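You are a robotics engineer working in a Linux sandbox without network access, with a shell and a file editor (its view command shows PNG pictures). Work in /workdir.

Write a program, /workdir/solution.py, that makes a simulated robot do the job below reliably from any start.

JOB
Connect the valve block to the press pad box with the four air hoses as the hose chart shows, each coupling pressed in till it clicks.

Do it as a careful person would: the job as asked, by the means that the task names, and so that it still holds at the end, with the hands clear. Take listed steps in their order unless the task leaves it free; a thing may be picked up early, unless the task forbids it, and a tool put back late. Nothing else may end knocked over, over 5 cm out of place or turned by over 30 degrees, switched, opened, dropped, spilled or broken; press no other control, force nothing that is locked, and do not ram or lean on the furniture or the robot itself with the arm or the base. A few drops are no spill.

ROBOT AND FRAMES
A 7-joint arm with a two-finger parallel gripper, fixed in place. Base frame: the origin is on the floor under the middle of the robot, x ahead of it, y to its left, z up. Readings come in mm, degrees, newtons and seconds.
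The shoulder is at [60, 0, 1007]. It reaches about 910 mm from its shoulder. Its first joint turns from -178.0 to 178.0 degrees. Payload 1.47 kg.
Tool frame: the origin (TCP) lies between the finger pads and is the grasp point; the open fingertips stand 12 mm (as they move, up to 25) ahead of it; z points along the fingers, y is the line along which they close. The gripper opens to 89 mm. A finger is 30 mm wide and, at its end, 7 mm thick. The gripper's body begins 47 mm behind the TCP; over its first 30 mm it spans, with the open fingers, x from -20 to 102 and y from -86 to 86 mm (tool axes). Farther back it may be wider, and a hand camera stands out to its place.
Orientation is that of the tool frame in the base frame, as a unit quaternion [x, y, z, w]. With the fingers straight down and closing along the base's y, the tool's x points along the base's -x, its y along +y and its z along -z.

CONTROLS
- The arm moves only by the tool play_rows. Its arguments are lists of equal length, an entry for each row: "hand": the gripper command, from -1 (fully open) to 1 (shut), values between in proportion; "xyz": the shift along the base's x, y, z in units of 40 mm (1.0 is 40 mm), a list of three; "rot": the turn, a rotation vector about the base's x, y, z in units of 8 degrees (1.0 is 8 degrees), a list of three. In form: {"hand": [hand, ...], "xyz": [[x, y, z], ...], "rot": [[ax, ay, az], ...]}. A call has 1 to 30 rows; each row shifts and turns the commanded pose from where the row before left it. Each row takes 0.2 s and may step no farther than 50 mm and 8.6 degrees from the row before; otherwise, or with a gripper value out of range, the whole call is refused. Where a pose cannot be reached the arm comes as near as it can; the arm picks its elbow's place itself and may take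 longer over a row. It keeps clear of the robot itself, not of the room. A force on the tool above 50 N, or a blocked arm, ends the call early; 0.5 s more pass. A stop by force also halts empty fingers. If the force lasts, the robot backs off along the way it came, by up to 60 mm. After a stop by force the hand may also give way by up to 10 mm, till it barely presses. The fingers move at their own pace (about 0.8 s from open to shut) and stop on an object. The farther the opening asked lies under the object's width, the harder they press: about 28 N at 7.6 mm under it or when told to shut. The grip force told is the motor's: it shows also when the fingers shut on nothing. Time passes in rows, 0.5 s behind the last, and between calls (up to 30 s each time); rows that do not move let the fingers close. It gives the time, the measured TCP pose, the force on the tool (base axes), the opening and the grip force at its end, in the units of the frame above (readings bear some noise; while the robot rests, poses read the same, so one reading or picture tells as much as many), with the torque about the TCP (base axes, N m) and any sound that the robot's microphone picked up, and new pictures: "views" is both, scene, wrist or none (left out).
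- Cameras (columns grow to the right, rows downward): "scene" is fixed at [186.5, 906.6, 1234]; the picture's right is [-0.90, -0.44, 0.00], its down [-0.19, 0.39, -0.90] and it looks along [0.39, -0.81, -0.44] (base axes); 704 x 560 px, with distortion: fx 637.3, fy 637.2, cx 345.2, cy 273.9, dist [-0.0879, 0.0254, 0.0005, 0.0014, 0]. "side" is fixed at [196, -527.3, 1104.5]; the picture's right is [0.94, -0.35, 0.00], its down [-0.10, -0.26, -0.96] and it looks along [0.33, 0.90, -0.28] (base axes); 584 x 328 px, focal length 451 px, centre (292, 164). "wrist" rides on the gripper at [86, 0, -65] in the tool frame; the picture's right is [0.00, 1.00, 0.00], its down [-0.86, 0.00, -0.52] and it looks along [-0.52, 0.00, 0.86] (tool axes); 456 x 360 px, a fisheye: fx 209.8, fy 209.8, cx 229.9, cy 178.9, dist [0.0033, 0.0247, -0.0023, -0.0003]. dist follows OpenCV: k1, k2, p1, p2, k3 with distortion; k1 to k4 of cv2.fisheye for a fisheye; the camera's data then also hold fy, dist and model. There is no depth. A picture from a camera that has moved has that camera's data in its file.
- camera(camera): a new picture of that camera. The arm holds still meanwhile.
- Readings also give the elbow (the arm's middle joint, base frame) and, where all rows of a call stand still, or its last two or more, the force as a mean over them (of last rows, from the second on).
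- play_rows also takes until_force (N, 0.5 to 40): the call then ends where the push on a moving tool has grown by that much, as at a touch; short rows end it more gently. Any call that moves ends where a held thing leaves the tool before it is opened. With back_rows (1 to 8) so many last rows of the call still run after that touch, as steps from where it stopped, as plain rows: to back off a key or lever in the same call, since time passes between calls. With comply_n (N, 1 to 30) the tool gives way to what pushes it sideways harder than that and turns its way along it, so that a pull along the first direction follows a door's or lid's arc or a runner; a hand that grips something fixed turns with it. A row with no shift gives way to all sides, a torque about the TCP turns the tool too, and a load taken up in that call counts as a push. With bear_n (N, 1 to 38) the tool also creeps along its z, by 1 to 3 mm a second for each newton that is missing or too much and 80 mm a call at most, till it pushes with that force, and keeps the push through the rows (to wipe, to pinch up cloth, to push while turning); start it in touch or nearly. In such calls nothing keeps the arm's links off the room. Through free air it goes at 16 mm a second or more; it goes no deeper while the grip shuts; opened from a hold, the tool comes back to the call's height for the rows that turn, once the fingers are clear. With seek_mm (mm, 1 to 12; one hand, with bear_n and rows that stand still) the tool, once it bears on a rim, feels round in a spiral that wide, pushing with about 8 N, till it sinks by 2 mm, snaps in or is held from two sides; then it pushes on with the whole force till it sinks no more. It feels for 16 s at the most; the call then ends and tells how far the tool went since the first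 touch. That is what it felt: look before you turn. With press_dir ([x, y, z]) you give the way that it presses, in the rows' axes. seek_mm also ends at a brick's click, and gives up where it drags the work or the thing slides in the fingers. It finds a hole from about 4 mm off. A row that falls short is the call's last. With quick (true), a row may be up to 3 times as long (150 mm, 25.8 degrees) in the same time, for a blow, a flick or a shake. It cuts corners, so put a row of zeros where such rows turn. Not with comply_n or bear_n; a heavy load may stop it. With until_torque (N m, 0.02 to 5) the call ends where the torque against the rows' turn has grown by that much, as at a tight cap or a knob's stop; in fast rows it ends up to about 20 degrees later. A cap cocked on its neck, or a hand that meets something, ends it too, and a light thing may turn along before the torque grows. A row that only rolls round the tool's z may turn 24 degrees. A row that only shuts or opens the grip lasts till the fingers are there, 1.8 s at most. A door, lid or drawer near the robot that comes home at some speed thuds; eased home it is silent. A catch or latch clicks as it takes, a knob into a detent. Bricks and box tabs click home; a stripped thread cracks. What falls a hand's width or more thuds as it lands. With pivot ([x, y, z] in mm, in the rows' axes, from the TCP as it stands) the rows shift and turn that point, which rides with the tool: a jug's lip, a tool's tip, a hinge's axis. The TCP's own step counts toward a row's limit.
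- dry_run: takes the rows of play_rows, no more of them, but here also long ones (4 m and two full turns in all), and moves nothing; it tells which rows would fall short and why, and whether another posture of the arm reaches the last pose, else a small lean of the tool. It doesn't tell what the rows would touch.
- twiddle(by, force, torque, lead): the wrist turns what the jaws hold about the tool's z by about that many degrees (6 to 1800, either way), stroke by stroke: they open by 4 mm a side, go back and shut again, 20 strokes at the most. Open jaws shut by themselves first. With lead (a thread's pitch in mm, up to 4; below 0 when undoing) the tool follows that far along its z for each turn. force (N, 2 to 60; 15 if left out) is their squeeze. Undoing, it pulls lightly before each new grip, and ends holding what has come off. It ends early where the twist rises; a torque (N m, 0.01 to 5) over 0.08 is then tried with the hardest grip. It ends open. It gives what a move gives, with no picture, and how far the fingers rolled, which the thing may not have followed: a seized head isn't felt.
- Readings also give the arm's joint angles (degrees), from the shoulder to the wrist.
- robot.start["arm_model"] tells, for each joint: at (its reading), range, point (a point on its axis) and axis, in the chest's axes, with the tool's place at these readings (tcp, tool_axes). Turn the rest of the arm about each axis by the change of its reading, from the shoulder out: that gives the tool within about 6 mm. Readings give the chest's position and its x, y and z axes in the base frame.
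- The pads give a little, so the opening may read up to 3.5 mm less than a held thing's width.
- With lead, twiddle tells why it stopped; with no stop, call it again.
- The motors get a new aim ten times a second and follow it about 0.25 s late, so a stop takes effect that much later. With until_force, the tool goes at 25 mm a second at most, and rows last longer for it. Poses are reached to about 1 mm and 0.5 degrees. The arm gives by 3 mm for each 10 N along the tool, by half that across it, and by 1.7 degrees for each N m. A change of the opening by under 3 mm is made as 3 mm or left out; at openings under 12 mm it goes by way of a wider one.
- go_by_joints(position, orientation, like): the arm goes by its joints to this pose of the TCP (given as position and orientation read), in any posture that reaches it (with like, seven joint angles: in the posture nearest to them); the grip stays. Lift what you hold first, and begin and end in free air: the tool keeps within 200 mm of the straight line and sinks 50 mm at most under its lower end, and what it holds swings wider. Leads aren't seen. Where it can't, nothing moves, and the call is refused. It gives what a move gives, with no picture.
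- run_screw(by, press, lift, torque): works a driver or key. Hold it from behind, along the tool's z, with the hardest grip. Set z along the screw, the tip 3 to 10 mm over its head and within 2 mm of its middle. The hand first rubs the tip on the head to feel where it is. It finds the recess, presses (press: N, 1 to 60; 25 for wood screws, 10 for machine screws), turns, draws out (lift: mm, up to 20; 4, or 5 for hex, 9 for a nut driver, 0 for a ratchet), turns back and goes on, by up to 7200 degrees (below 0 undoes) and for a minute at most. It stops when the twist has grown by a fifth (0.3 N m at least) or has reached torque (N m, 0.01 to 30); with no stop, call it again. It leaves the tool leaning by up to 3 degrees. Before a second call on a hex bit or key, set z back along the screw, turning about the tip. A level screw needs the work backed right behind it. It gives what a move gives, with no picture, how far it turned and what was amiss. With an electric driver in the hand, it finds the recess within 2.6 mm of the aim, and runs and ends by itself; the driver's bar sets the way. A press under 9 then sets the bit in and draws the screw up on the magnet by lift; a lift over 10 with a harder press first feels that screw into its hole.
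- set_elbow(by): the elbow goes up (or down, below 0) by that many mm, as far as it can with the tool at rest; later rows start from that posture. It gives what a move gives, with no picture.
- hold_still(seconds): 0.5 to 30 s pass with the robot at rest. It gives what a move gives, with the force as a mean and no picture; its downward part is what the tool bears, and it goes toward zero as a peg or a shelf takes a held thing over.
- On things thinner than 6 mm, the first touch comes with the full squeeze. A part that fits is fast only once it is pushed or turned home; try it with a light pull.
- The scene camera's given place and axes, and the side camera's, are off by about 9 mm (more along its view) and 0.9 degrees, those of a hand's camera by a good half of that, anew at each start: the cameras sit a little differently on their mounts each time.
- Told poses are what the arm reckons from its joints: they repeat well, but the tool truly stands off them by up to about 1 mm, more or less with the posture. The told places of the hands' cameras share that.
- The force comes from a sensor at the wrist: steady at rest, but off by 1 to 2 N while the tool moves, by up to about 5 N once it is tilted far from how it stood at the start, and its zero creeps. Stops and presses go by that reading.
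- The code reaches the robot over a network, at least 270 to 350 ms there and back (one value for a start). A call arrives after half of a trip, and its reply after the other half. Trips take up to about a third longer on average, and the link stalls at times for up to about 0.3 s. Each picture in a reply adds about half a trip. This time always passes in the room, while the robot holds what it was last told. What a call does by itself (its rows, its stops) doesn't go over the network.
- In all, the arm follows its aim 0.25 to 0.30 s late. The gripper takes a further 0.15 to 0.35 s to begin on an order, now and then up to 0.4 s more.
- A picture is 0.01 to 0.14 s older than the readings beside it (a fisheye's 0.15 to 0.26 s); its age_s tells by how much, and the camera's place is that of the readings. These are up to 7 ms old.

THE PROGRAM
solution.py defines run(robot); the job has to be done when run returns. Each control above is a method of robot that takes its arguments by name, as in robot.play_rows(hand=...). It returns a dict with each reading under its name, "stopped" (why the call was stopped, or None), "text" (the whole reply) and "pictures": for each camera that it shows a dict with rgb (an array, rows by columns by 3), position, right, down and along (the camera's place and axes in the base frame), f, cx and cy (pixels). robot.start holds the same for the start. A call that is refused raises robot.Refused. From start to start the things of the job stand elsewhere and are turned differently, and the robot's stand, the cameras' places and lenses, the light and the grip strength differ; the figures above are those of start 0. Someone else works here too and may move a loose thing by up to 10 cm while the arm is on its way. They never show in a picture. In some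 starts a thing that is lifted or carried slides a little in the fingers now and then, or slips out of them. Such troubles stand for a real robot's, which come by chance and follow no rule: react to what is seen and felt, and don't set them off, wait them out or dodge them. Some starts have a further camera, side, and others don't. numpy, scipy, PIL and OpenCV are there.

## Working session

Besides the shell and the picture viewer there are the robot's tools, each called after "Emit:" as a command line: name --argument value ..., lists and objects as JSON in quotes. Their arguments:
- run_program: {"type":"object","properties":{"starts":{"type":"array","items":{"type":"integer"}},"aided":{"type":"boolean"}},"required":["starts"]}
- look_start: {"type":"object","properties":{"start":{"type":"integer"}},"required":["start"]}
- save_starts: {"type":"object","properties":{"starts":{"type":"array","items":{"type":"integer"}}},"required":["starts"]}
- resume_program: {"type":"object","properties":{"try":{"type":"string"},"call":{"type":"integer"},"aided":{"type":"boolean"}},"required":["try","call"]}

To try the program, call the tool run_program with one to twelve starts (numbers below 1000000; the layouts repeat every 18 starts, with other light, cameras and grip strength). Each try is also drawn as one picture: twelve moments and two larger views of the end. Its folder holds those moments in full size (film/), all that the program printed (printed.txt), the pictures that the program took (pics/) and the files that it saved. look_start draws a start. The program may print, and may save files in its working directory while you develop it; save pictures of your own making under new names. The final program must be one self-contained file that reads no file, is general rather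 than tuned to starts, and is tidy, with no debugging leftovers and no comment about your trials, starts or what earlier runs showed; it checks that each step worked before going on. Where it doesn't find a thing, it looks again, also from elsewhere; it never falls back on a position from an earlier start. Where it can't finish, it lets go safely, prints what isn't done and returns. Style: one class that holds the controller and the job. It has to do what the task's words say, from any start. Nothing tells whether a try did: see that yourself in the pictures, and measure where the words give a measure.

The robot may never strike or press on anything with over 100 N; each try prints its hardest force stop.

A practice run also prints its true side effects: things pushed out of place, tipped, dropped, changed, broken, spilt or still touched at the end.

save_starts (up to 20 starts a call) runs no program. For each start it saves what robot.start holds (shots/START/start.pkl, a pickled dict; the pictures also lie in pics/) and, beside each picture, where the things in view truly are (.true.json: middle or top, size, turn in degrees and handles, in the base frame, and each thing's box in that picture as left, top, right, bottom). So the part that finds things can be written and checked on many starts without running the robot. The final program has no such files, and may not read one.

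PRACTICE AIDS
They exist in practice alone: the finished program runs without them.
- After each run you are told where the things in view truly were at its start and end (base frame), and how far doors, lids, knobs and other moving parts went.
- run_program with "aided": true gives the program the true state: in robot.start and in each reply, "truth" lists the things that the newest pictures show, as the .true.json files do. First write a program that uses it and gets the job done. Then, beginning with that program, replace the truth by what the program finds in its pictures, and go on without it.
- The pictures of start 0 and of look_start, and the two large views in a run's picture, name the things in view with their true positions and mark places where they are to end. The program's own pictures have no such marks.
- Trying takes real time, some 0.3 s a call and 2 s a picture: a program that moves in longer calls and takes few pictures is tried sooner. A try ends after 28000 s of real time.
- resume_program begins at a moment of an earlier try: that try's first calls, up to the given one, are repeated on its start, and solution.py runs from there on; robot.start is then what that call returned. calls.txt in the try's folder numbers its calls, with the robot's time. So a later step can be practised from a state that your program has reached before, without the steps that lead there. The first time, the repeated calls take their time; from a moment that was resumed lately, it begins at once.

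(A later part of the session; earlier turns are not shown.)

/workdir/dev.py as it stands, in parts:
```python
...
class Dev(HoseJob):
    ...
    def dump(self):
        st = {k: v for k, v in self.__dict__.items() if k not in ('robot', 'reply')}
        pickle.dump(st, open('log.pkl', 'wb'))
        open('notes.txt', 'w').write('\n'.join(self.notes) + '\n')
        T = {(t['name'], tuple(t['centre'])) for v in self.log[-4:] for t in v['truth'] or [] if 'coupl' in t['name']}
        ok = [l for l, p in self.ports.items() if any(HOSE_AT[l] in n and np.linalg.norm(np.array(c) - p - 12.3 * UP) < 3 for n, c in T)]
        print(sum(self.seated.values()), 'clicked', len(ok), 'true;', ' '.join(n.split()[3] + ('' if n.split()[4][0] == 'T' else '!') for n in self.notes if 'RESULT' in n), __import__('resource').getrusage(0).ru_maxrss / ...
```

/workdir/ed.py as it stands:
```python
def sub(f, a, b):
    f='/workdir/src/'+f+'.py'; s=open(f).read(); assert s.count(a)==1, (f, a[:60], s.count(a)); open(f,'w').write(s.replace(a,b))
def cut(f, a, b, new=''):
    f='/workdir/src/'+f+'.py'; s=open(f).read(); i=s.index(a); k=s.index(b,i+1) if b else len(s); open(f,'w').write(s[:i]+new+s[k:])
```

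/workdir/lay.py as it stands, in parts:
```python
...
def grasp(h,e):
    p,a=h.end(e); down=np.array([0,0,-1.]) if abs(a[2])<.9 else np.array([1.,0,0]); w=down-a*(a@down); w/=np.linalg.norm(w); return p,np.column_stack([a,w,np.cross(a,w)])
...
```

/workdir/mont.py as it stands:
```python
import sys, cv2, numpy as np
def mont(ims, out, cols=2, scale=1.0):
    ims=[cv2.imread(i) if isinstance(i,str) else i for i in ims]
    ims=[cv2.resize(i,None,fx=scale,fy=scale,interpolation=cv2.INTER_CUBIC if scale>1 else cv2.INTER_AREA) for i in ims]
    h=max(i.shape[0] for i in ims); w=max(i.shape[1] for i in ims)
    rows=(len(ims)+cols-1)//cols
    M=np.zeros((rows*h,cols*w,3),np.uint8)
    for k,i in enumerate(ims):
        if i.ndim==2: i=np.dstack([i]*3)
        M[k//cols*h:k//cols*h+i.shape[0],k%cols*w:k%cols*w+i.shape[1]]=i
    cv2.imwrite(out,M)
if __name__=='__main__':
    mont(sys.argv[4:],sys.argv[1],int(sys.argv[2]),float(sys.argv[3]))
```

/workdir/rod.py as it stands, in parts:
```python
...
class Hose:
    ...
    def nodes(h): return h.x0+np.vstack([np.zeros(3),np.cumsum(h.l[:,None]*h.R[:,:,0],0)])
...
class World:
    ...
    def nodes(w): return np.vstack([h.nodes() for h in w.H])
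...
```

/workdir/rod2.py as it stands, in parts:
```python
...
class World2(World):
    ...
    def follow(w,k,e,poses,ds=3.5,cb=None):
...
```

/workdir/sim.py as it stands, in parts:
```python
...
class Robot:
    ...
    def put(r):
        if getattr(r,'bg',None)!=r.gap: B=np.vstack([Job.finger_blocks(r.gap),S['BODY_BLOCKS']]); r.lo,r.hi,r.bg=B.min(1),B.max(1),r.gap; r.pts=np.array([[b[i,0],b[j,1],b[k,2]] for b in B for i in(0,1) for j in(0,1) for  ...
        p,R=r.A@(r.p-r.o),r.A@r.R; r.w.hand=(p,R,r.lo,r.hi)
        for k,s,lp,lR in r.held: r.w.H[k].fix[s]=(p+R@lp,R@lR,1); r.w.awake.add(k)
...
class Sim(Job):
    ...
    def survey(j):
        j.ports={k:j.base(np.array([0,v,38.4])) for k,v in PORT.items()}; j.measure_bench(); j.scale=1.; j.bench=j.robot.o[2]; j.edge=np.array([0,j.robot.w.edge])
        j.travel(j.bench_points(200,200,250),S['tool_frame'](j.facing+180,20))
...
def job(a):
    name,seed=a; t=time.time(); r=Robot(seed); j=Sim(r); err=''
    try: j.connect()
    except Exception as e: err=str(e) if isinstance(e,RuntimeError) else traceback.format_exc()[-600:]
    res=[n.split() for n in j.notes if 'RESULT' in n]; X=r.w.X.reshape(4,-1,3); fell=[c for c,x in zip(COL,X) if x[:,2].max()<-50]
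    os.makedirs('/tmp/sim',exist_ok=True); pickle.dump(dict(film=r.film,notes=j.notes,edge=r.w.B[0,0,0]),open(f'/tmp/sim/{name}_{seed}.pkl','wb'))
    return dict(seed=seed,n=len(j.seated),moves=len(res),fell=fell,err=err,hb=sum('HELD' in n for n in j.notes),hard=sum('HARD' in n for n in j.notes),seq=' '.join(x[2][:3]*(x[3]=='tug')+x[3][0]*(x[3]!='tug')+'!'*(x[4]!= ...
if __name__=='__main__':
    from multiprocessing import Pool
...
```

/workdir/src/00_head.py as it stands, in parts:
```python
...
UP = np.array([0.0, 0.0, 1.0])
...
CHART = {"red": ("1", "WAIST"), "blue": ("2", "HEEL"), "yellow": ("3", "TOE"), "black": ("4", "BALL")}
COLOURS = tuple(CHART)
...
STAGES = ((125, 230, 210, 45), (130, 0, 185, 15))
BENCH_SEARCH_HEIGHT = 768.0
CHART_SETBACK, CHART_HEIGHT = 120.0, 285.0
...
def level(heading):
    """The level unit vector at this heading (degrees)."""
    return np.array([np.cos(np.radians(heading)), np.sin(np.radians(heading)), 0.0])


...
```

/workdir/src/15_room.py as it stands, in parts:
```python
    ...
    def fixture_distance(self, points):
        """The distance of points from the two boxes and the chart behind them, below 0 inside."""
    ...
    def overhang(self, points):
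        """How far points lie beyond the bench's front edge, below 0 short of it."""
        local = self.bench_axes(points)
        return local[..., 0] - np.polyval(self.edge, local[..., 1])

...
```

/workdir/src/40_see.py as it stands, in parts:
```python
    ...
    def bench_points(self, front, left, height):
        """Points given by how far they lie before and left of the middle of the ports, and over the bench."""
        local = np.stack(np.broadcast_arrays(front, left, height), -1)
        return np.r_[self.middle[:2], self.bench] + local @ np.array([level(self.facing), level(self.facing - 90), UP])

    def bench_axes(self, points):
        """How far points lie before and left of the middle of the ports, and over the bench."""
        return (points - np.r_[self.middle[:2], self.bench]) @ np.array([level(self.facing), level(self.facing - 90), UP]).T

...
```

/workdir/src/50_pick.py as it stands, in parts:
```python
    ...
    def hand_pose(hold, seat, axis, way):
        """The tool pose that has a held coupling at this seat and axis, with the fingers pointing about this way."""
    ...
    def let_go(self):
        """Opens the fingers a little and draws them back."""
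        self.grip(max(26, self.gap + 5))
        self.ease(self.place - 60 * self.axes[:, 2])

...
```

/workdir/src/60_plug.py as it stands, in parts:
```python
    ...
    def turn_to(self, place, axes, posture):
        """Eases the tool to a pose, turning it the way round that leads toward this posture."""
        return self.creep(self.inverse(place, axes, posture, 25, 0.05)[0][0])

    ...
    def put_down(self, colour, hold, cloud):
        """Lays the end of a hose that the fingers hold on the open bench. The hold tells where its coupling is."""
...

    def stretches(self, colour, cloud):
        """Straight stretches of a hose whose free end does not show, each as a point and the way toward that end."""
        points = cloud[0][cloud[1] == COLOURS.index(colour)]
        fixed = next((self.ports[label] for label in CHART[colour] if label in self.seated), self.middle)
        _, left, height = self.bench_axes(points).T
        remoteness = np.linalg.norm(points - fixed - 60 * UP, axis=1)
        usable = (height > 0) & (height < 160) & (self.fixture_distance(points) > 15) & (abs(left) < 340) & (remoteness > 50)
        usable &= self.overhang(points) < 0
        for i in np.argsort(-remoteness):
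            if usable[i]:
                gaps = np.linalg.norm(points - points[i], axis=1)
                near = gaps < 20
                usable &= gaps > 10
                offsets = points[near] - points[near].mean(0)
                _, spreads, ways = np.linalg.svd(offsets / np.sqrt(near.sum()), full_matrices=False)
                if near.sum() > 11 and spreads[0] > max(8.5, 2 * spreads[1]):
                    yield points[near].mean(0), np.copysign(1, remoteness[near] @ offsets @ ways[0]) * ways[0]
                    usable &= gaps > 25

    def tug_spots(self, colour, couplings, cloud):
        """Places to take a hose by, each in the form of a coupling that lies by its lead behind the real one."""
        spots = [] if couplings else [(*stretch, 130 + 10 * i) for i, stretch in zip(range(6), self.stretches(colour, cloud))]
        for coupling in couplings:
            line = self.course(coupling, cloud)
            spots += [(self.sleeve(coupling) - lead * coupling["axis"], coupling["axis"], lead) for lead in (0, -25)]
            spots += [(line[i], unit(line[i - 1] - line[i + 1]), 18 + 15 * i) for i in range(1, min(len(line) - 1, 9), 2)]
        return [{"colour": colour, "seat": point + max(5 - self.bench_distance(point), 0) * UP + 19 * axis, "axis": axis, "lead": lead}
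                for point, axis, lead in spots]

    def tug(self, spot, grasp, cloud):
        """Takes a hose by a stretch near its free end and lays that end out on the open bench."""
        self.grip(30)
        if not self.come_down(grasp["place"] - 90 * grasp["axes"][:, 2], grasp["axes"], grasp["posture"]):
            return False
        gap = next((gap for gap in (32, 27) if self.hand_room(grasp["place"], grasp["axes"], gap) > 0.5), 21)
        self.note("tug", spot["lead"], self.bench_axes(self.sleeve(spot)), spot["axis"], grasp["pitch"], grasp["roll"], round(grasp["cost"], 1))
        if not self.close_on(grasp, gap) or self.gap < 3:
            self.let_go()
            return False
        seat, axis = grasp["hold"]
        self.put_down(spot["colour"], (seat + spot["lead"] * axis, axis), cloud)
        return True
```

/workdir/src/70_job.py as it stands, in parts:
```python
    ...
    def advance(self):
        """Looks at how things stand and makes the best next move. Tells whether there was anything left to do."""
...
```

View /workdir/v/a.png

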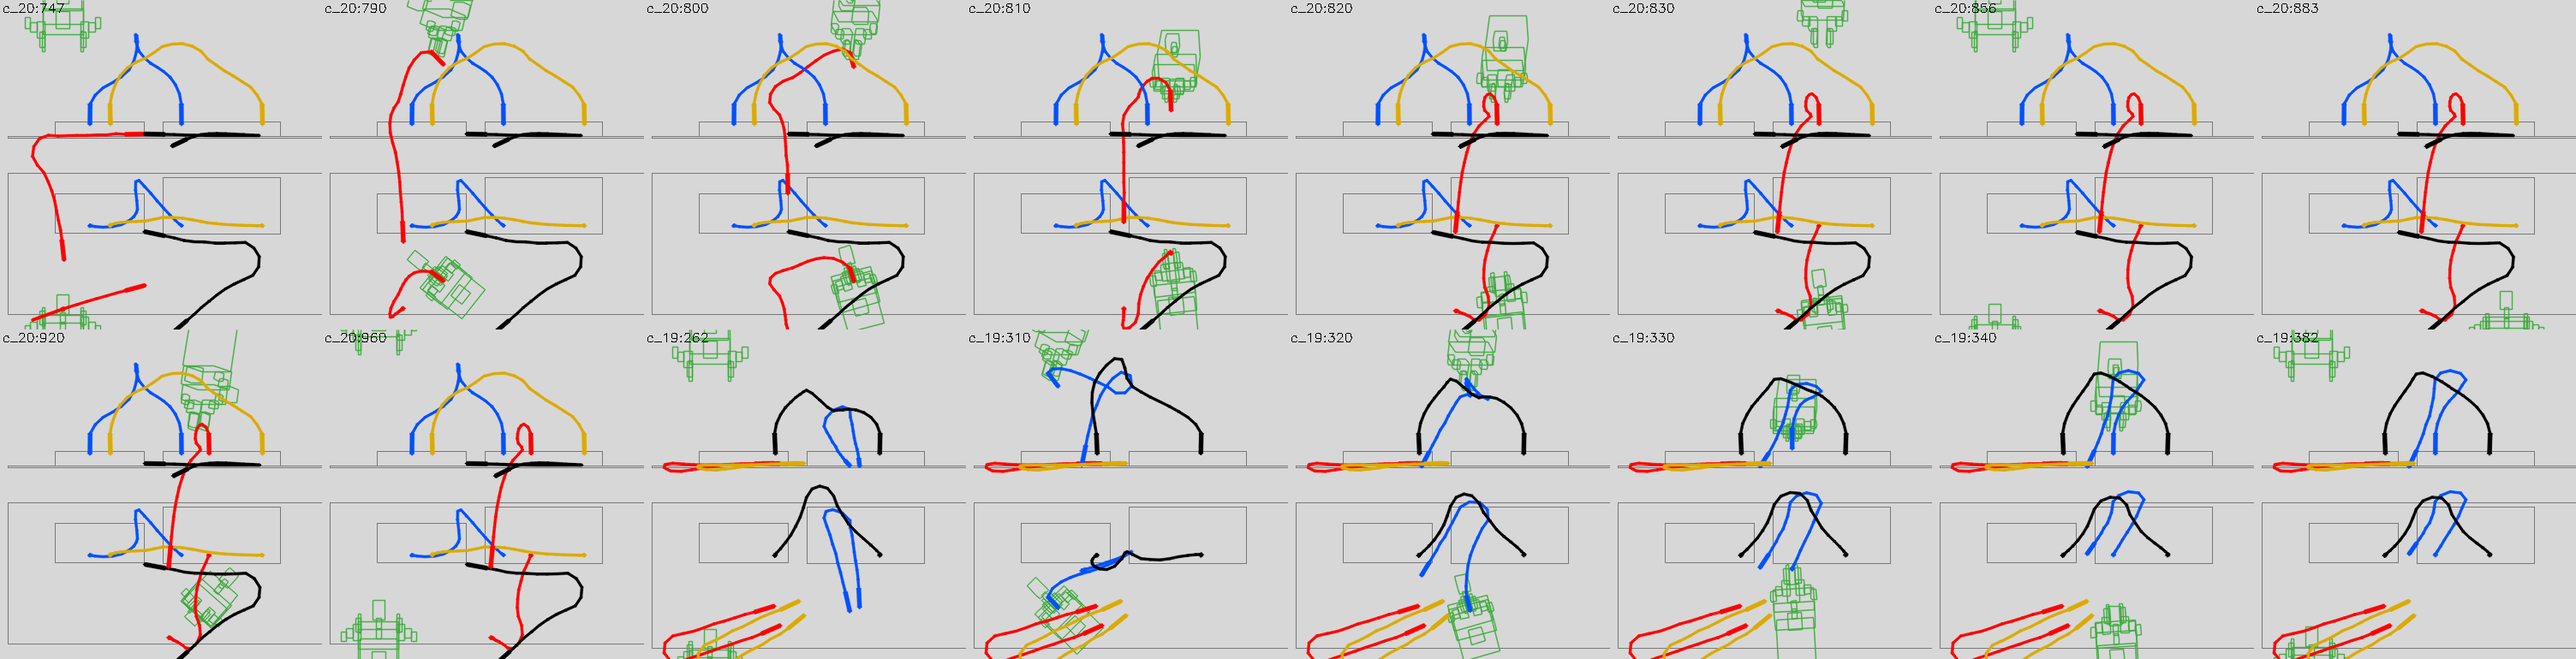

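```bash
cd /workdir && python sv.py c_20 880:1200 | cut -c1-330 | head -4; python sv.py c_10 0:1500 | cut -c1-300 | head -10; python sv.py c_20 920 924 928 932 936 940 944 948 n8
```

```text
#883; tug 140 [200 -97 51 ] [-0.9 0.3 -0.3] 155 0 0.3; gap 8.0 [0. 0. 0.]; HB@911 [131 -87 125] [-3.9 1. -0.1] ; =red tug True
#953; #985; tug 150 [179 -94 47] [-0.9 -0. -0.3] 155 0 0.2; gap 5.5 [0. 0. 0.]; HB@1013 [154 -22 120] [ 1.7 -3.4 -1. ] ; =red tug True
#1056; #1087; tug 150 [174 -95 58 ] [-1. -0.1 -0.3] 155 0 0.1; gap 5.5 [0. 0. 0.]; HB@1117 [147 -16 128] [ 2.1 -3.5 -0.9] ; =red tug True
#1164; #1193; 
#53; pick yellow 0.9 [ 97 100 7.3] [-0.2 -1. 0. ] 158 0 6.7 0.5 0.0 28 0.0; =yellow TOE True
#213; pick yellow 0.9 [113 -89 5.5] [-0.9 0.4 -0.3] 158 0 11 0.0 0.0 28 0.0; =yellow 3 True
#334; HB@354 [ 47 -170 123] [ 5.1 -1.8 0.1] ; HB@356 [ 53 -182 122] [2.7 6.1 2.8] ; no views 3 1; not there None; =black BALL False
HB@359 [ 56 -176 127] [1.9 5. 1.3] ; #412; pick blue 0.9 [157 -42 7.3] [0. 1. 0.] 158 0 6.7 0.6 0.0 28 0.0; =blue 2 True
#523; pick blue 0.9 [186 27 5.5] [-0.9 0.3 -0.3] 158 0 11 0.0 0.5 24 1.1; =blue HEEL True
#645; HB@679 [ 48 -163 114] [2.3 5.5 2.5] ; HB@681 [ 52 -165 113] [2.1 4.8 2.2] ; no views 3 1; not there None; =black BALL False
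HB@684 [ 71 -159 133] [3.7 6.7 2.4] ; #730; tug -25 [164 55 8.5] [ 0. -1. 0.1] 180 0 0.4; =red tug True
#810; tug -25 [ 87 103 8.8] [ 0.4 -0.9 0.1] 180 0 0.5; =red tug True
#903; tug -25 [ 49 -154 7.4] [0.7 0.7 0. ] 50 0 1.6; =black tug True
#1043; pick black 0.9 [ 98 -102 7.3] [0.4 0.9 0. ] 158 0 6.7 0.6 0.0 28 0.0; =black BALL True
```

View /workdir/v/a.png

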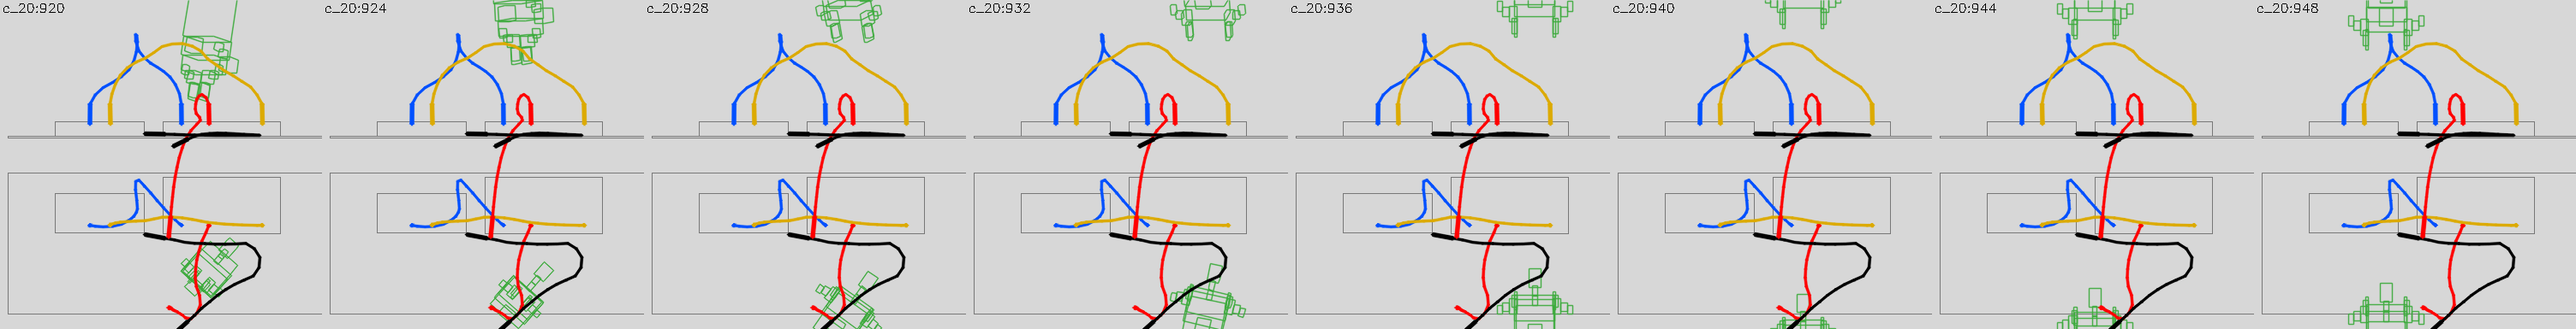

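```bash
cd /workdir && ALL=1 python sv.py c_19 382:383 | tr ';' '\n' | cut -c1-120; ALL=1 python sv.py c_29 604:605 | tr ';' '\n' | cut -c1-120; python sv.py c_19 54 100 110 120 167 200 210 220 c_29 273 310 320 330 392 430 440 488 n8
```

```text
#382
  option blue 0.9 [-10 10 10] [-0.5 0.3 -0.8] None
  spot blue [-20 3. 25] [-0.5 0.3 -0.8] None
  spot blue [-7. 12 6.] [-0.5 0.3 -0.8] None
  spot blue [-36 -8. 51] [-0.5 0.3 -0.8] 7.0
  spot blue [-51 -18 75] [-0.5 0.3 -0.8] 2.5
  spot blue [-65 -26 100] [-0.5 0.3 -0.8] 1.5
  spot blue [-79 -36 125] [-0.5 0.2 -0.8] 1.5
 
#604
  option blue 0.9 [-30 10 10] [-0.3 0.4 -0.8] None
  spot blue [-38 3. 26] [-0.3 0.4 -0.8] None
  spot blue [-27 12 6.] [-0.3 0.4 -0.8] None
  spot blue [-53 -8. 54] [-0.3 0.4 -0.8] 15
  spot blue [-65 -17 80] [-0.3 0.4 -0.9] 2.9
  spot blue [-77 -27 105] [-0.3 0.4 -0.8] 3.2
  spot blue [-90 -36 131] [-0.3 0.3 -0.9] 2.9
 
```

View /workdir/v/a.png

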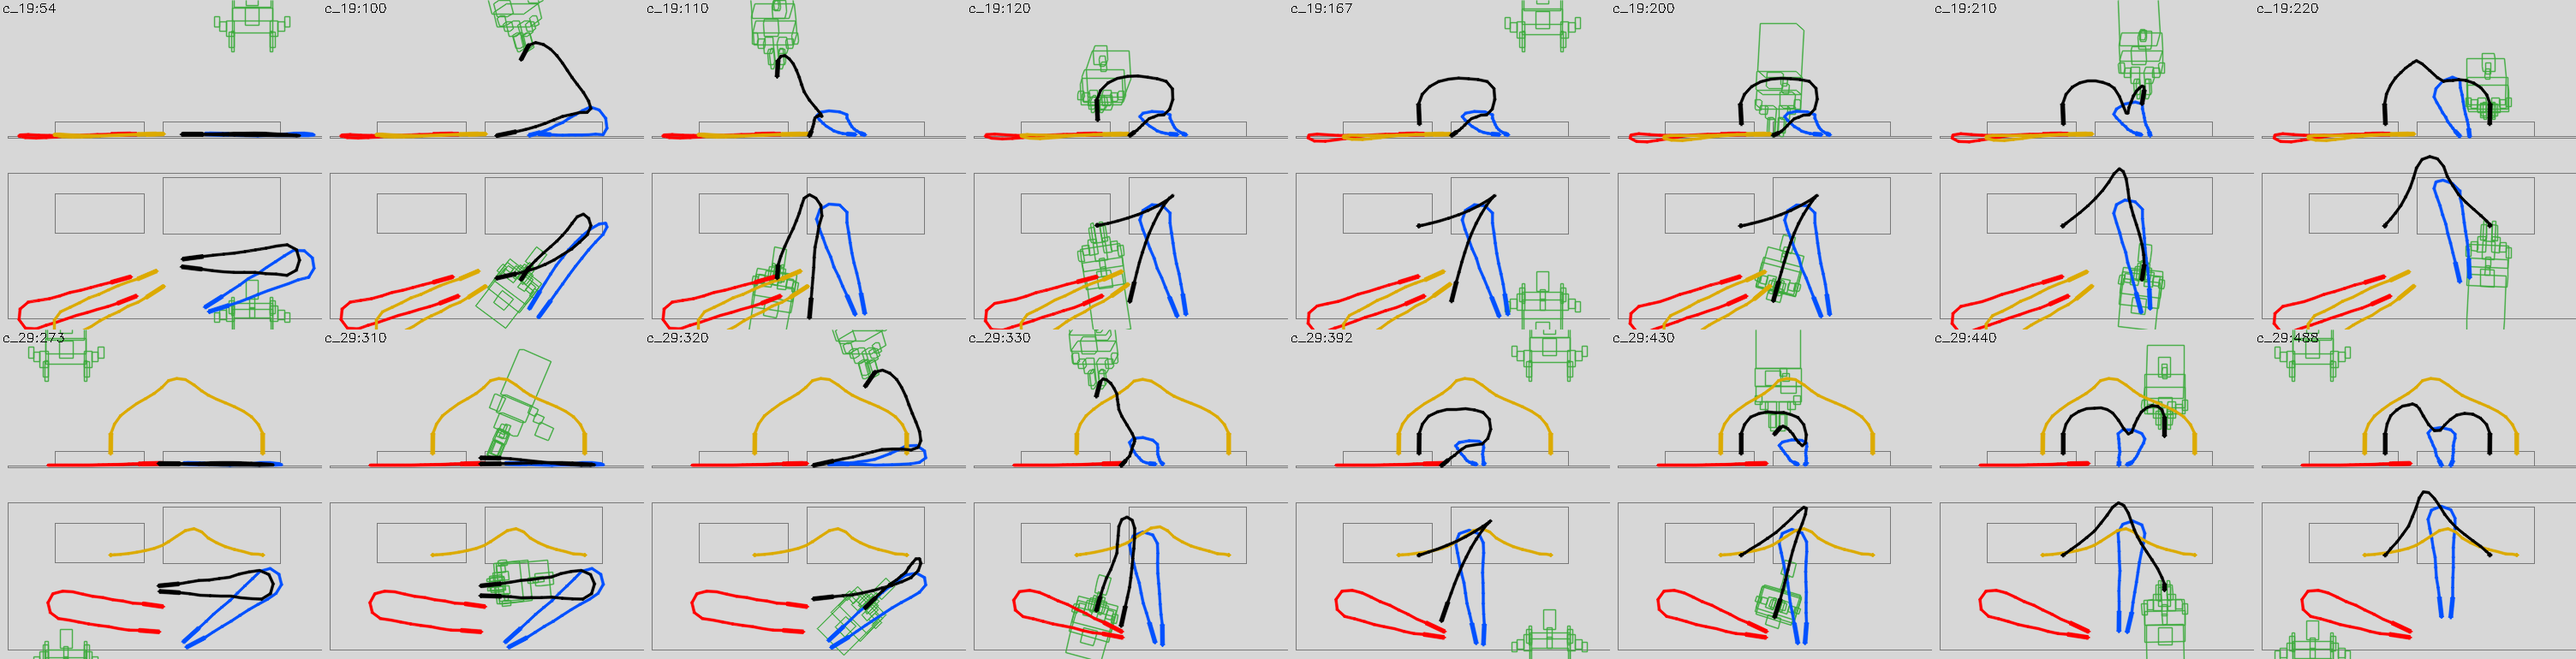

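```bash
cd /workdir && cat rod2.py lay.py | cut -c1-260; grep -n "class Hose" -A22 rod.py | cut -c1-240
```

```text
"""hose model with sleeping hoses and a hand"""
from lay import *
TS=(np.arange(9)/8)[None,:,None]; RS=np.tile(SR[:,None],(1,9)); RS[0]=[3.2,3.2,3.5,7.3,7.5,7.5,7.5,4.3,3.3]; RS[-1]=RS[0,::-1]
SHAPE=W.T
class World2(World):
    frozen=set(); hand=None  # place, axes, low corners, high corners
    def init(w): w.awake=set(range(len(w.H))); w.X=w.nodes(); w.force=np.zeros(3); w.pads=[]; w.skip=set(); w.touch=set(); w.pull=0
    def hand_d(w,P):
        p,A,lo,hi=w.hand; L=(P-p)@A; o=np.maximum(lo-L[...,None,:],L[...,None,:]-hi)
        return np.linalg.norm(np.maximum(o,0),axis=-1)+np.minimum(o.max(-1),0),o,L
    def seg_d(w):
        d=w.hand_d((w.X[w.sn]+w.X[w.sn+1])/2)[0].min(1); return d-np.where(w.sr>5,29,17)
    def hand_contacts(w,X,S,lim=2):
        a=w.sn[S]; P=X[a,None]+TS*(X[a+1]-X[a])[:,None]; d,o,L=w.hand_d(P); d=d-RS[S%M][...,None]
        out=[]
        for sl in (slice(0,5),slice(5,9)):
            t=d[:,sl].argmin(1)+sl.start; i,b=np.nonzero(d[:,sl].min(1)<lim); out.append((i,t[i,b],b))
        i,t,b=map(np.concatenate,zip(*out)); oo=o[i,t,b]; n=np.where(oo.max(1,keepdims=True)>0,np.maximum(oo,0),oo==oo.max(1,keepdims=True))*np.sign(L[i,t]-(w.hand[2]+w.hand[3])[b]/2+1e-9)
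        return S[i],t/8,b,d[i,t,b],(n/np.linalg.norm(n,axis=1,keepdims=True))@w.hand[1].T
    def pairs(w,X,a,b):
        u,v,r=X[a+1]-X[a],X[b+1]-X[b],X[a]-X[b]; uu,uv,vv,ur,vr=(u*u).sum(1),(u*v).sum(1),(v*v).sum(1),(u*r).sum(1),(v*r).sum(1)
        s=np.clip((uv*vr-vv*ur)/(uu*vv-uv**2+1),0,1); t=np.clip((uv*s+vr)/vv,0,1); s=np.clip((uv*t-ur)/uu,0,1); q=r+s[:,None]*u-t[:,None]*v
        return s,t,q,np.linalg.norm(q,axis=1)+1e-9
    def step(w,its=8,visc=.004):
        D=3+3*M; X0=w.X.copy(); X=w.X; S=np.zeros(0,int); w.force=np.zeros(3); w.pads=[]; w.touch=set()
        if w.hand:
            S=np.array([s for s in np.flatnonzero(w.seg_d()<8) if s not in w.skip],int)
            if len(S): w.awake|=set((w.hand_contacts(X,S,.3)[0]//M).tolist())
        w.awake={k for k in w.awake if X[k*(M+1):(k+1)*(M+1),2].max()>-150}
        if not w.awake: return 0
        mid=(X0[w.sn]+X0[w.sn+1])/2; rr=w.sr[w.pi]+w.sr[w.pj]; near=np.linalg.norm(mid[w.pi]-mid[w.pj],axis=1)<25+3*rr; pi,pj,rr=w.pi[near],w.pj[near],rr[near]
        dd=w.pairs(X,w.sn[pi],w.sn[pj])[3]-rr; tc=(dd<1.5)&(pi//M!=pj//M)
        for i,j in set(zip((pi[tc]//M).tolist(),(pj[tc]//M).tolist())):
            if i in w.awake or j in w.awake: w.awake|={i,j}
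        w.awake-=w.frozen
        if not w.awake: return 0
        act=sorted(w.awake); n=len(act); on=np.isin(np.arange(len(w.H)),act); ok=(on[pi//M]|on[pj//M])&(dd<18); a,b,rr=w.sn[pi[ok]],w.sn[pj[ok]],rr[ok]; S=S[on[S//M]]
        sel=np.repeat(on,len(W)); WW=w.WW[sel]; m=w.m[sel]; rad=w.rad[sel]; P0=WW@X0; vm=visc*m; sq=np.sqrt(WW.T@(vm+.004*m))[:,None,None]
        for it in range(its):
            P=WW@X; g=np.zeros(n*D); Hs=np.zeros((n*D,n*D)); J=np.zeros((len(X),3,n*D)); F=np.zeros(3)
            for z,k in enumerate(act):
                h=w.H[k]; o=z*D; Sk=-skew(h.l[:,None]*h.R[:,:,0]); J[k*(M+1):(k+1)*(M+1),:,o:o+3]=I3
                J[k*(M+1):(k+1)*(M+1),:,o+3:o+D]=(TRI[:,None,:,None]*Sk.transpose(1,0,2)[None]).reshape(M+1,3,3*M)
                A=h.R[:-1]@h.rest; e=log(np.swapaxes(A,1,2)@h.R[1:]); A=A@exp(e/2); K=w.EI/h.l[1]*np.array([w.gj,1,1]); t=(A@(K*e)[...,None])[...,0]; KK=(A*K)@np.swapaxes(A,1,2)
                G=np.zeros((M,3)); G[1:]+=t; G[:-1]-=t; HH=np.zeros((M,M,3,3)); i=np.arange(M-1); HH[i,i]+=KK; HH[i+1,i+1]+=KK; HH[i,i+1]-=KK; HH[i+1,i]-=KK
                HH[np.arange(M),np.arange(M)]+=4000*I3
                for s,(p,R,by_hand) in h.fix.items():
                    kr=3e7 if s in(0,M-1) else 1e6; G[s]+=kr*log(h.R[s]@R.T); HH[s,s]+=kr*I3; q=k*(M+1)+s; Jq=(J[q]+J[q+1])/2; f=1000*((X[q]+X[q+1])/2-p); g+=Jq.T@f; Hs+=1000*Jq.T@Jq; F+=f*by_hand
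                g[o+3:o+D]+=G.ravel(); Hs[o+3:o+D,o+3:o+D]+=HH.transpose(0,2,1,3).reshape(3*M,3*M)
            d,nn=w.sdf(P); d=d-rad[:,None]; ci,cj=np.nonzero(d<2); C=[WW[ci]]; d=[d[ci,cj]]; nn=[nn[ci,cj]]; mu=[np.full(len(ci),w.mu)]; nh=0
            if len(a):
                s,t,q,dd=w.pairs(X,a,b); c=np.flatnonzero(dd-rr<2)
                C2=np.zeros((len(c),len(X))); z=np.arange(len(c)); C2[z,a[c]]+=1-s[c]; C2[z,a[c]+1]+=s[c]; C2[z,b[c]]-=1-t[c]; C2[z,b[c]+1]-=t[c]
                C.append(C2); d.append((dd-rr)[c]); nn.append(q[c]/dd[c,None]); mu.append(np.full(len(c),w.muh))
            if len(S):
                hs,t,hb,dh,hn=w.hand_contacts(X,S); nh=len(hs); C2=np.zeros((nh,len(X))); z=np.arange(nh); C2[z,w.sn[hs]]=1-t; C2[z,w.sn[hs]+1]=t
                C.append(C2); d.append(dh); nn.append(hn); mu.append(np.zeros(nh))
            C,d,nn,mu=map(np.concatenate,(C,d,nn,mu))
            sm=.25; f=w.k*sm*np.logaddexp(0,-d/sm-1.5); kk=w.k/(1+np.exp(np.minimum(d/sm+1.5,50))); kk=np.maximum(kk,np.minimum(w.k,8*f+w.k*.004/(1+np.maximum(d,0))**2))
            if nh: F-=f[-nh:]@hn; w.pads=[(s,b_,x) for s,b_,x in zip(hs,hb,f[-nh:]) if x>30]; w.touch={s//M for s,_,_ in w.pads}
            u=C@(X-X0); u-=nn*(u*nn).sum(1,keepdims=True); fr=mu*np.minimum(f,1500)/np.maximum(np.linalg.norm(u,axis=1),.15 if it else 1.5); NN=nn[:,:,None]*nn[:,None]
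            Kc=kk[:,None,None]*NN+fr[:,None,None]*(I3-NN); gp=vm[:,None]*(P-P0); gp[:,2]+=m
            gx=WW.T@gp+C.T@(fr[:,None]*u-f[:,None]*nn); g+=gx.ravel()@J.reshape(-1,n*D)
            Jc=(C@J.reshape(len(X),-1)).reshape(-1,3,n*D); Hs+=Jc.reshape(-1,n*D).T@(Kc@Jc).reshape(-1,n*D); Jm=(J*sq)[np.repeat(on,M+1)].reshape(-1,n*D); Hs+=Jm.T@Jm
            dq=-cho_solve(cho_factor(Hs,check_finite=False),g,check_finite=False); mx=abs(J@dq).max(); sc=min(1,(2.5 if len(a) or nh else 4)/mx)
            for z,k in enumerate(act):
                h=w.H[k]; h.x0=h.x0+sc*dq[z*D:z*D+3]; h.R=exp(sc*dq[z*D+3:(z+1)*D].reshape(M,3))@h.R; X[k*(M+1):(k+1)*(M+1)]=h.nodes()
            if it>1 and mx<.2: break
        w.force=F; mv=abs(X-X0).reshape(len(w.H),-1).max(1); w.awake=set(np.flatnonzero(mv>.2).tolist()); w.steps=getattr(w,'steps',0)+1
        return mv.max()
    def settle(w,n=40):
        if not hasattr(w,'X'): w.init()
        for _ in range(n):
            if w.step()<.2: break
    def follow(w,k,e,poses,ds=3.5,cb=None):
        h=w.H[k]; s=e*(M-1); p0,R0=poses[0]; lp=R0.T@(h.nodes()[s:s+2].mean(0)-p0); lR=R0.T@h.R[s]
        for (p,R),(q,S) in zip(poses,poses[1:]):
            v=log(S@R.T); c=int(max(np.linalg.norm(q-p)/ds,np.degrees(np.linalg.norm(v))/ds*2))+1
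            for t in np.arange(1,c+1)/c:
                T=exp(v*t)@R; h.fix[s]=(p+(q-p)*t+T@lp,T@lR,0); w.awake.add(k); w.step()
                if cb: cb()
        w.settle()
"""layouts for the hose model, from the saved starts"""
from rod import *
import json,glob,pickle
from mont import mont
np.set_printoptions(precision=0,suppress=True,linewidth=200)
PAR=dict(Lg=162,Wc=330,gj=.7,mu=.45)
COL={'red':(0,0,255),'blue':(255,80,0),'yellow':(0,170,220),'black':(0,0,0)}
FAR={'red':'WAIST','blue':'2','yellow':'TOE','black':'4'}; NEAR={'red':'1','blue':'HEEL','yellow':'3','black':'BALL'}
GEOM=pickle.load(open('/workdir/data/geom.pkl','rb'))
def read():
    out={}
    for n in range(18):
        T={}
        for f in glob.glob(f'/workdir/shots/{n}/pics/*.true.json'):
            t=json.load(open(f)); t=t if isinstance(t,list) else t['things']
            for x in t: T[(x['name'],tuple(x['centre']))]=x
        g=lambda s:[t for t in T.values() if t['name']==s]
        if n in GEOM: a=np.radians(GEOM[n]['facing']-180); o=GEOM[n]['middle'][:2]; sh=0
        elif g('valve block') and g('press pad box'):
            v,p=np.array(g('valve block')[0]['centre'][:2]),np.array(g('press pad box')[0]['centre'][:2]); a=np.arctan2(*(v-p)[::-1])-np.arctan2(303,-18); o=(v+p)/2; sh=39
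        else: continue
        A=np.array([[np.cos(a),np.sin(a)],[-np.sin(a),np.cos(a)]]); f=lambda q:(np.array(q)[...,:2]-o)@A.T+[sh,0]
        out[n]={}
        for c in COL:
            C=f([t['centre'] for t in g(c+' coupling')]); K=f(g(c+' air hose')[0]['corners']); far=K[np.argsort(-np.linalg.norm(K-C.mean(0),axis=1))[:2]].mean(0)
            if len(C)==2: out[n][c]=(C[np.argsort(-C[:,0])],far)
    return out
LAY=read()
def make(n,c,rng,jit=1):
    """end 0 is the rear coupling"""
    C,far=LAY[n][c]; sh=rng.normal(0,6*jit,2); d=C.mean(0)-far+rng.normal(0,10*jit,2); d/=np.linalg.norm(d); gap=max(abs(d[0]*(C[1]-C[0])[1]-d[1]*(C[1]-C[0])[0]),20)
    side=1 if c in('red','yellow') else -1; bend=rng.uniform(100,140); extra=np.degrees((2*bend/np.pi-gap)/225)
    h=Hose(C[0]+12*d+sh,np.degrees(np.arctan2(d[1],d[0]))-side*extra/2,side,516*rng.uniform(.96,1.04),bend,180+extra,z=8,wav=.05,rng=rng)
    z=np.r_[0,0,2.5*np.sin(np.arange(N-1)*rng.uniform(.3,.6)+rng.uniform(0,7)),0,0]; h.R=h.R@exp(-np.outer(np.diff(z)/h.l,[0,1,0])); h.c=c
    return h
def world(n,cols,rng,jit=1,**kw):
    p={k:v*np.exp(rng.normal(0,s*jit)) for (k,v),s in zip(PAR.items(),(.03,.1,.1,.2))}; H=[make(n,c,rng,jit) for c in cols]
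    w=World(H,**{**p,'edge':max(rng.uniform(220,255),max(-h.nodes()[[0,1,M-1,M],0].min() for h in H)+12),**kw}); w.settle(); return w
def ori(s,yaw,pitch,tilt=0,roll=0):
    """columns: coupling axis, way the fingers point. s=+1: the coupling first points left; yaw turns it to the robot, pitch down; tilt swings the tip to the robot"""
    a=np.array([0,s,0.]); w=np.array([0,0,-1.]); R=np.column_stack([a,w,np.cross(a,w)])
    return exp(np.radians([0,tilt,0.]))@exp(np.radians([0,0,s*yaw*1.]))@R@exp(np.radians([0,0,pitch*1.]))@exp(np.radians([s*roll*1.,0,0]))
def grasp(h,e):
    p,a=h.end(e); down=np.array([0,0,-1.]) if abs(a[2])<.9 else np.array([1.,0,0]); w=down-a*(a@down); w/=np.linalg.norm(w); return p,np.column_stack([a,w,np.cross(a,w)])
def glide(P,q,S,n=8):
    """as the program's glide: swing about the vertical and tilt together; never swings through the back"""
    p,R=P[-1]; hd=lambda R:np.arctan2(-R[0,2],R[1,2])%(2*np.pi); sw=np.array([0,0,hd(S)-hd(R)]); t=Ro.from_matrix(exp(-sw)@S@R.T).as_rotvec()
    P+=[(p+(np.array(q)-p)*k/n,exp(sw*k/n)@exp(t*k/n)@R) for k in range(1,n+1)]
def ending(P,lab,s):
    port=np.array([0,PORT[lab],38.]); yw=np.clip(np.degrees(np.arctan2(PORT[lab]+200,640))/2,-15,15); way=np.array([np.cos(np.radians(yw)),np.sin(np.radians(yw)),0]); R=ori(s,90+s*yw,90)
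    glide(P,port-100*way+[0,0,60],ori(s,90+s*yw,66)); glide(P,port-55*way+[0,25,35],R,1); P+=[(port-35*way+[0,0,20],R),(port+[0,0,18],R),(port,R)]
    return P
def old_path(h,e,lab):
    p,R=grasp(h,e); P=[(p,R),(np.r_[p[:2],95],R),(np.r_[min(p[0],-110),p[1],95],R)]; return ending(P,lab,1)
15:class Hose:
16-    def __init__(h,seat,head,side,L=516,bend=100,turn=180,z=7.6,wav=0,rng=None):
17-        """seat of end 0, its pointing heading (deg), side=+1: the U turns left as one goes along from end 0"""
18-        h.l=np.r_[49,np.full(N,L/N),49]; s=np.r_[0,(np.arange(N)+.5)*L/N,L]
19-        a=np.radians(head+180+side*turn*np.clip((s-L/2)/bend+.5,0,1))
20-        if wav: a[1:]+=rng.normal(0,wav,M-1)
21-        h.R=exp(a[:,None]*[0,0,1.]); h.x0=np.r_[seat[:2],z]-12*h.R[0,:,0]
22-        h.rest=np.swapaxes(h.R[:-1],1,2)@h.R[1:]; h.fix={}
23-    def nodes(h): return h.x0+np.vstack([np.zeros(3),np.cumsum(h.l[:,None]*h.R[:,:,0],0)])
24-    def end(h,e):
25-        x=h.nodes(); return (x[0]+12*h.R[0,:,0],-h.R[0,:,0]) if e==0 else (x[-1]-12*h.R[-1,:,0],h.R[-1,:,0])
26-# contact spheres: weights on nodes
27-W=[];RAD=[];MS=[]
28-for a,b in((0,1),(M,M-1)):
29-    for t,r,m in((3/49,3.2,0),(17/49,7.3,.65),(38/49,7.5,.35)):
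30-        w=np.zeros(M+1); w[a]=1-t; w[b]=t; W.append(w); RAD.append(r); MS.append(-m)
31-for i in range(1,M-1):
32-    for t in(.25,.75): w=np.zeros(M+1); w[i]=1-t; w[i+1]=t; W.append(w); RAD.append(3.3); MS.append(.5/N)
33-W=np.array(W);RAD=np.array(RAD);MS=np.array(MS); TRI=np.tril(np.ones((M+1,M)),-1); SR=np.r_[7.,np.full(N,3.3),7.]
34-class World:
35-    def __init__(w,hoses,Lg=230,Wc=300,gj=.7,mu=.8,edge=235,ends=(-400,380),muh=.5):
36-        w.edge=edge; w.H=hoses; w.EI=Lg**3; w.gj=gj; w.mu=mu; w.muh=muh; w.m=np.tile(np.where(MS<0,-MS*Wc,MS*516),len(hoses)); w.k=1500.
37-        w.B=np.array([[(-edge,ends[0],-30),(400,ends[1],0)],[(-19,41,-10),(78,263,37)],[(38,55,0),(74,249,52)],[(-22,-296,-10),(118,-6,37)],[(18,-279,0),(108,-23,50)]],float)
```

```bash
cd /workdir && cat > hang.py <<'EOF'
"""hang.py NAME a b: a hose with one end plugged in and the other hanging over the edge; counts the moves to finish it"""
from sim import *
def job2(a):
    name,seed=a; r=Robot(seed); w=r.w; k=seed%4; c=COLOURS[k]; lab=CHART[c][seed//4%2]; rng=r.rng; hand=w.hand; w.hand=None; h=w.H[k]
    e=int(rng.integers(2)); p,R=grasp(h,e); h.x0=h.x0+[-420-p[0],PORT[lab]-p[1]+rng.uniform(-100,100),200]; w.X=w.nodes(); p,R=grasp(h,e); R1=ori(1,90+rng.uniform(-30,30),90); port=np.array([0,PORT[lab],38.4])
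    w.follow(k,e,[(p,R),(p,R1),(port+[-60,0,80],R1),(port+[0,0,20],R1),(port,R1)],5); z=h.end(1-e)[0][2]; r.put()
    if z>-30: return None
    j=Sim(r); j.survey(); j.seated[lab]=True; err=''
    try:
        for _ in range(6):
            j.advance()
            if len(j.seated)>1: break
    except Exception as x: err=str(x) if isinstance(x,RuntimeError) else traceback.format_exc()[-600:]
    pickle.dump(dict(film=r.film,notes=j.notes,edge=r.w.B[0,0,0]),open(f'/tmp/sim/{name}_{seed}.pkl','wb')); res=[n.split() for n in j.notes if 'RESULT' in n]
    return seed,lab,int(z),len(j.seated)>1,''.join(x[3][0]+'!'*(x[4]!='True') for x in res),sum('HELD' in n for n in j.notes),err
if __name__=='__main__':
    from multiprocessing import Pool
    seeds=range(int(sys.argv[2]),int(sys.argv[3])) if len(sys.argv)>3 else eval(sys.argv[2]+',')
    with Pool(2) as P: R=[x for x in P.map(job2,[(sys.argv[1],s) for s in seeds],1) if x]
    print('; '.join(f"{x[0]} {x[1]} {x[2]} {x[4]}{'' if x[3] else ' FAIL'} hb{x[5]} {x[6]}" for x in R)); print('done',sum(x[3] for x in R),'of',len(R))
EOF
time python hang.py h 0 16
```

```text
0 1 -201 tW hb1 ; 1 2 -200 tttH hb2 ; 2 3 -157 ttttT hb6 ; 3 4 -74 tB hb0 ; 4 WAIST -183 tttttt FAIL hb6 ; 5 HEEL -139 tt2 hb3 ; 6 TOE -214 tttttt FAIL hb11 ; 7 BALL -191 tt4 hb2 ; 8 1 -208 tttttW hb5 ; 9 2 -165 tttttt FAIL hb7 ; 10 3 -201 ttttT!T hb5 ; 11 4 -140 tttttt FAIL hb10 ; 12 WAIST -233 tttttt FAIL hb7 ; 13 HEEL -70 t2 hb12 ; 14 TOE -117 tttttt FAIL hb17 ; 15 BALL -169 tttt4 hb4 
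done 10 of 16
real	2m13.474s
user	4m11.562s
sys	0m0.447s
```

```bash
cd /workdir && mkdir -p old && cp -r src old/src17a && python - <<'EOF'
from ed import *
sub('60_plug','''        usable = (height > 0) & (height < 160) & (self.fixture_distance(points) > 15) & (abs(left) < 340) & (remoteness > 50)
        usable &= self.overhang(points) < 0
''','''        usable = (height > -15) & (height < 160) & (self.fixture_distance(points) > 15) & (abs(left) < 340) & (remoteness > 50)
        usable &= self.overhang(points) < 40
''')
sub('60_plug','''[(*stretch, 130 + 10 * i) for i, stretch''','''[(*stretch, HIDDEN_LEAD + 30 * i) for i, stretch''')
sub('00_head','''BENCH_SEARCH_HEIGHT =''','''# The same for a hose whose free end is out of sight, taken 250 mm from its port, so that this end swings in over the bench.
HAUL = ((170, 20, 220, 10), (110, 110, 240, 80), (110, 200, 70, 90))
HIDDEN_LEAD = 200
BENCH_SEARCH_HEIGHT =''')
sub('60_plug','''        self.put_down(spot["colour"], (seat + spot["lead"] * axis, axis), cloud)
        return True
''','''        if spot["lead"] < HIDDEN_LEAD:
            self.put_down(spot["colour"], (seat + spot["lead"] * axis, axis), cloud)
        else:
            self.haul(spot, grasp["hold"])
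        return True
''')
sub('60_plug','''    def tug(self, spot''','''    def haul(self, spot, hold):
        """Lifts a hose that is held far from its free end, swings it toward the middle and lets it down."""
        port = self.anchor(spot["colour"])
        left, share = self.bench_axes(port)[1], np.clip(np.linalg.norm(spot["seat"] - port) / 250, 0.6, 1.15)
        for front, aside, height, turn in HAUL:
            place = port + share * (self.bench_points(front, left - np.copysign(aside, left), height) - port)
            self.turn_to(*self.hand_pose(hold, place, level(self.facing + np.copysign(turn, left)), -UP), self.joints)
        self.let_go()

    def tug(self, spot''')
sub('60_plug','''        fixed = next((self.ports[label] for label in CHART[colour] if label in self.seated), self.middle)
''','')
sub('60_plug','points - fixed - 60 * UP','points - self.anchor(colour) - 60 * UP')
sub('60_plug','''    def stretches(self''','''    def anchor(self, colour):
        """The port that a hose is plugged into, or else the middle of all ports."""
        return next((self.ports[label] for label in CHART[colour] if label in self.seated), self.middle)

    def stretches(self''')
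EOF
time python hang.py h 0 16
```

```text
0 1 -201 tttW hb6 ; 1 2 -200 ttH hb7 ; 2 3 -157 tT hb3 ; 3 4 -74 tB hb2 ; 4 WAIST -183 t1 hb0 ; 5 HEEL -139 t2 hb0 ; 6 TOE -214 t3 hb1 ; 7 BALL -191 t4 hb1 ; 8 1 -208 ttW hb4 ; 9 2 -165 ttH hb4 ; 10 3 -201 ttT hb6 ; 11 4 -140 tB!tB hb2 ; 12 WAIST -233 tt1 hb1 ; 13 HEEL -70 t2!t2!2 hb2 ; 14 TOE -117 t3 hb2 ; 15 BALL -169 tt4 hb4 
done 16 of 16
real	1m19.065s
user	2m29.455s
sys	0m0.449s
```

```bash
cd /workdir && for k in 0 1 10 13; do python sv.py h_$k 0:900 | cut -c1-300 | head -3; done
```

```text
#49; #74; tug 230 [259 276 24] [ 0.1 0.2 -1. ] 50 60 0.7; gap 5.5 [0. 0. 0.]; STOPPED short; HB@117 [233 143 211] [0. 0. 0.] short; STOPPED short; HB@118 [233 143 211] [0. 0. 0.] short; STOPPED short; HB@120 [233 143 211] [0. 0. 0.] short; =red tug True
#172; #200; tug 230 [251 157 12] [-0.2 0. -1. ] 50 8 0.7; gap 5.5 [0. 0. 0.]; STOPPED short; HB@243 [232 140 213] [0. 0. 0.] short; STOPPED short; HB@244 [232 140 213] [0. 0. 0.] short; STOPPED short; HB@246 [232 140 213] [0. 0. 0.] short; =red tug True
#290; #316; tug 200 [257 165 -7.8] [-0.3 -0.1 -1. ] 155 0 1.1; gap 5.5 [0. 0. 0.]; =red tug True
#49; #78; tug 230 [240 139 20] [ 0.2 -0.2 -1. ] 130 240 0.8; gap 5.5 [0. 0. 0.]; STOPPED short; HB@121 [188 117 212] [-0.3 0.4 -0.2] short; STOPPED short; HB@124 [186 65 159] [-0.7 0.2 0.9] short; STOPPED short; HB@126 [186 65 159] [-2.3 -0.7 0. ] short; =blue tug True
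HB@128 [188 65 170] [-3.9 -1.7 -3.8] ; #179; #212; tug 230 [223 74 9.5] [-0.5 0.3 -0.8] 155 0 0.5; gap 5.5 [-0.2 0.1 -0. ]; HB@245 [156 151 218] [-1.2 -0.2 -5.5] ; HB@247 [151 143 220] [-1.8 -1.2 -0.3] ; HB@255 [118 23 111] [-0.8 -3.8 -7.6] ; =blue tug True
#300; pick blue 0.9 [94 73 10] [-0.2 -0.4 -0.9] 158 0 11 0.6 0.0 28 0.0; =blue HEEL True
#45; #70; tug 230 [250 175 12] [ 0.1 0.2 -1. ] 50 90 0.6; gap 5.5 [0. 0. 0.]; STOPPED short; HB@109 [184 84 228] [0. 0. 0.] short; STOPPED short; HB@110 [184 84 228] [0. 0. 0.] short; STOPPED short; HB@112 [184 84 228] [0. 0. 0.] short; =yellow tug True
#159; #187; tug 230 [246 103 12] [-0.3 -0.1 -0.9] 50 330 0.7; gap 5.5 [0. 0. 0.]; STOPPED short; HB@233 [178 80 227] [ 0.1 0.2 -0.5] short; STOPPED short; HB@234 [178 80 227] [ 0.1 0.2 -0.5] short; STOPPED short; HB@236 [178 80 227] [0. 0. 0.] short; =yellow tug True
#287; pick yellow 0.9 [ 90 109 5.6] [-0.8 -0.5 -0.2] 158 8 11 0.0 0.0 28 0.0; =yellow TOE True
#48; #74; tug 230 [248 80 8.3] [-0.4 0.2 -0.9] 155 345 0.5; gap 5.5 [0. 0. 0.]; =blue tug True
#196; STOPPED short; HB@222 [ 74 222 128] [0. 0. 0.] short; no views 3 0; not there None; =blue 2 False
#263; tug 33 [130 159 34] [ 0.4 0.7 -0.5] 155 0 0.4; gap 5.5 [0. 0. 0.]; =blue tug True
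```

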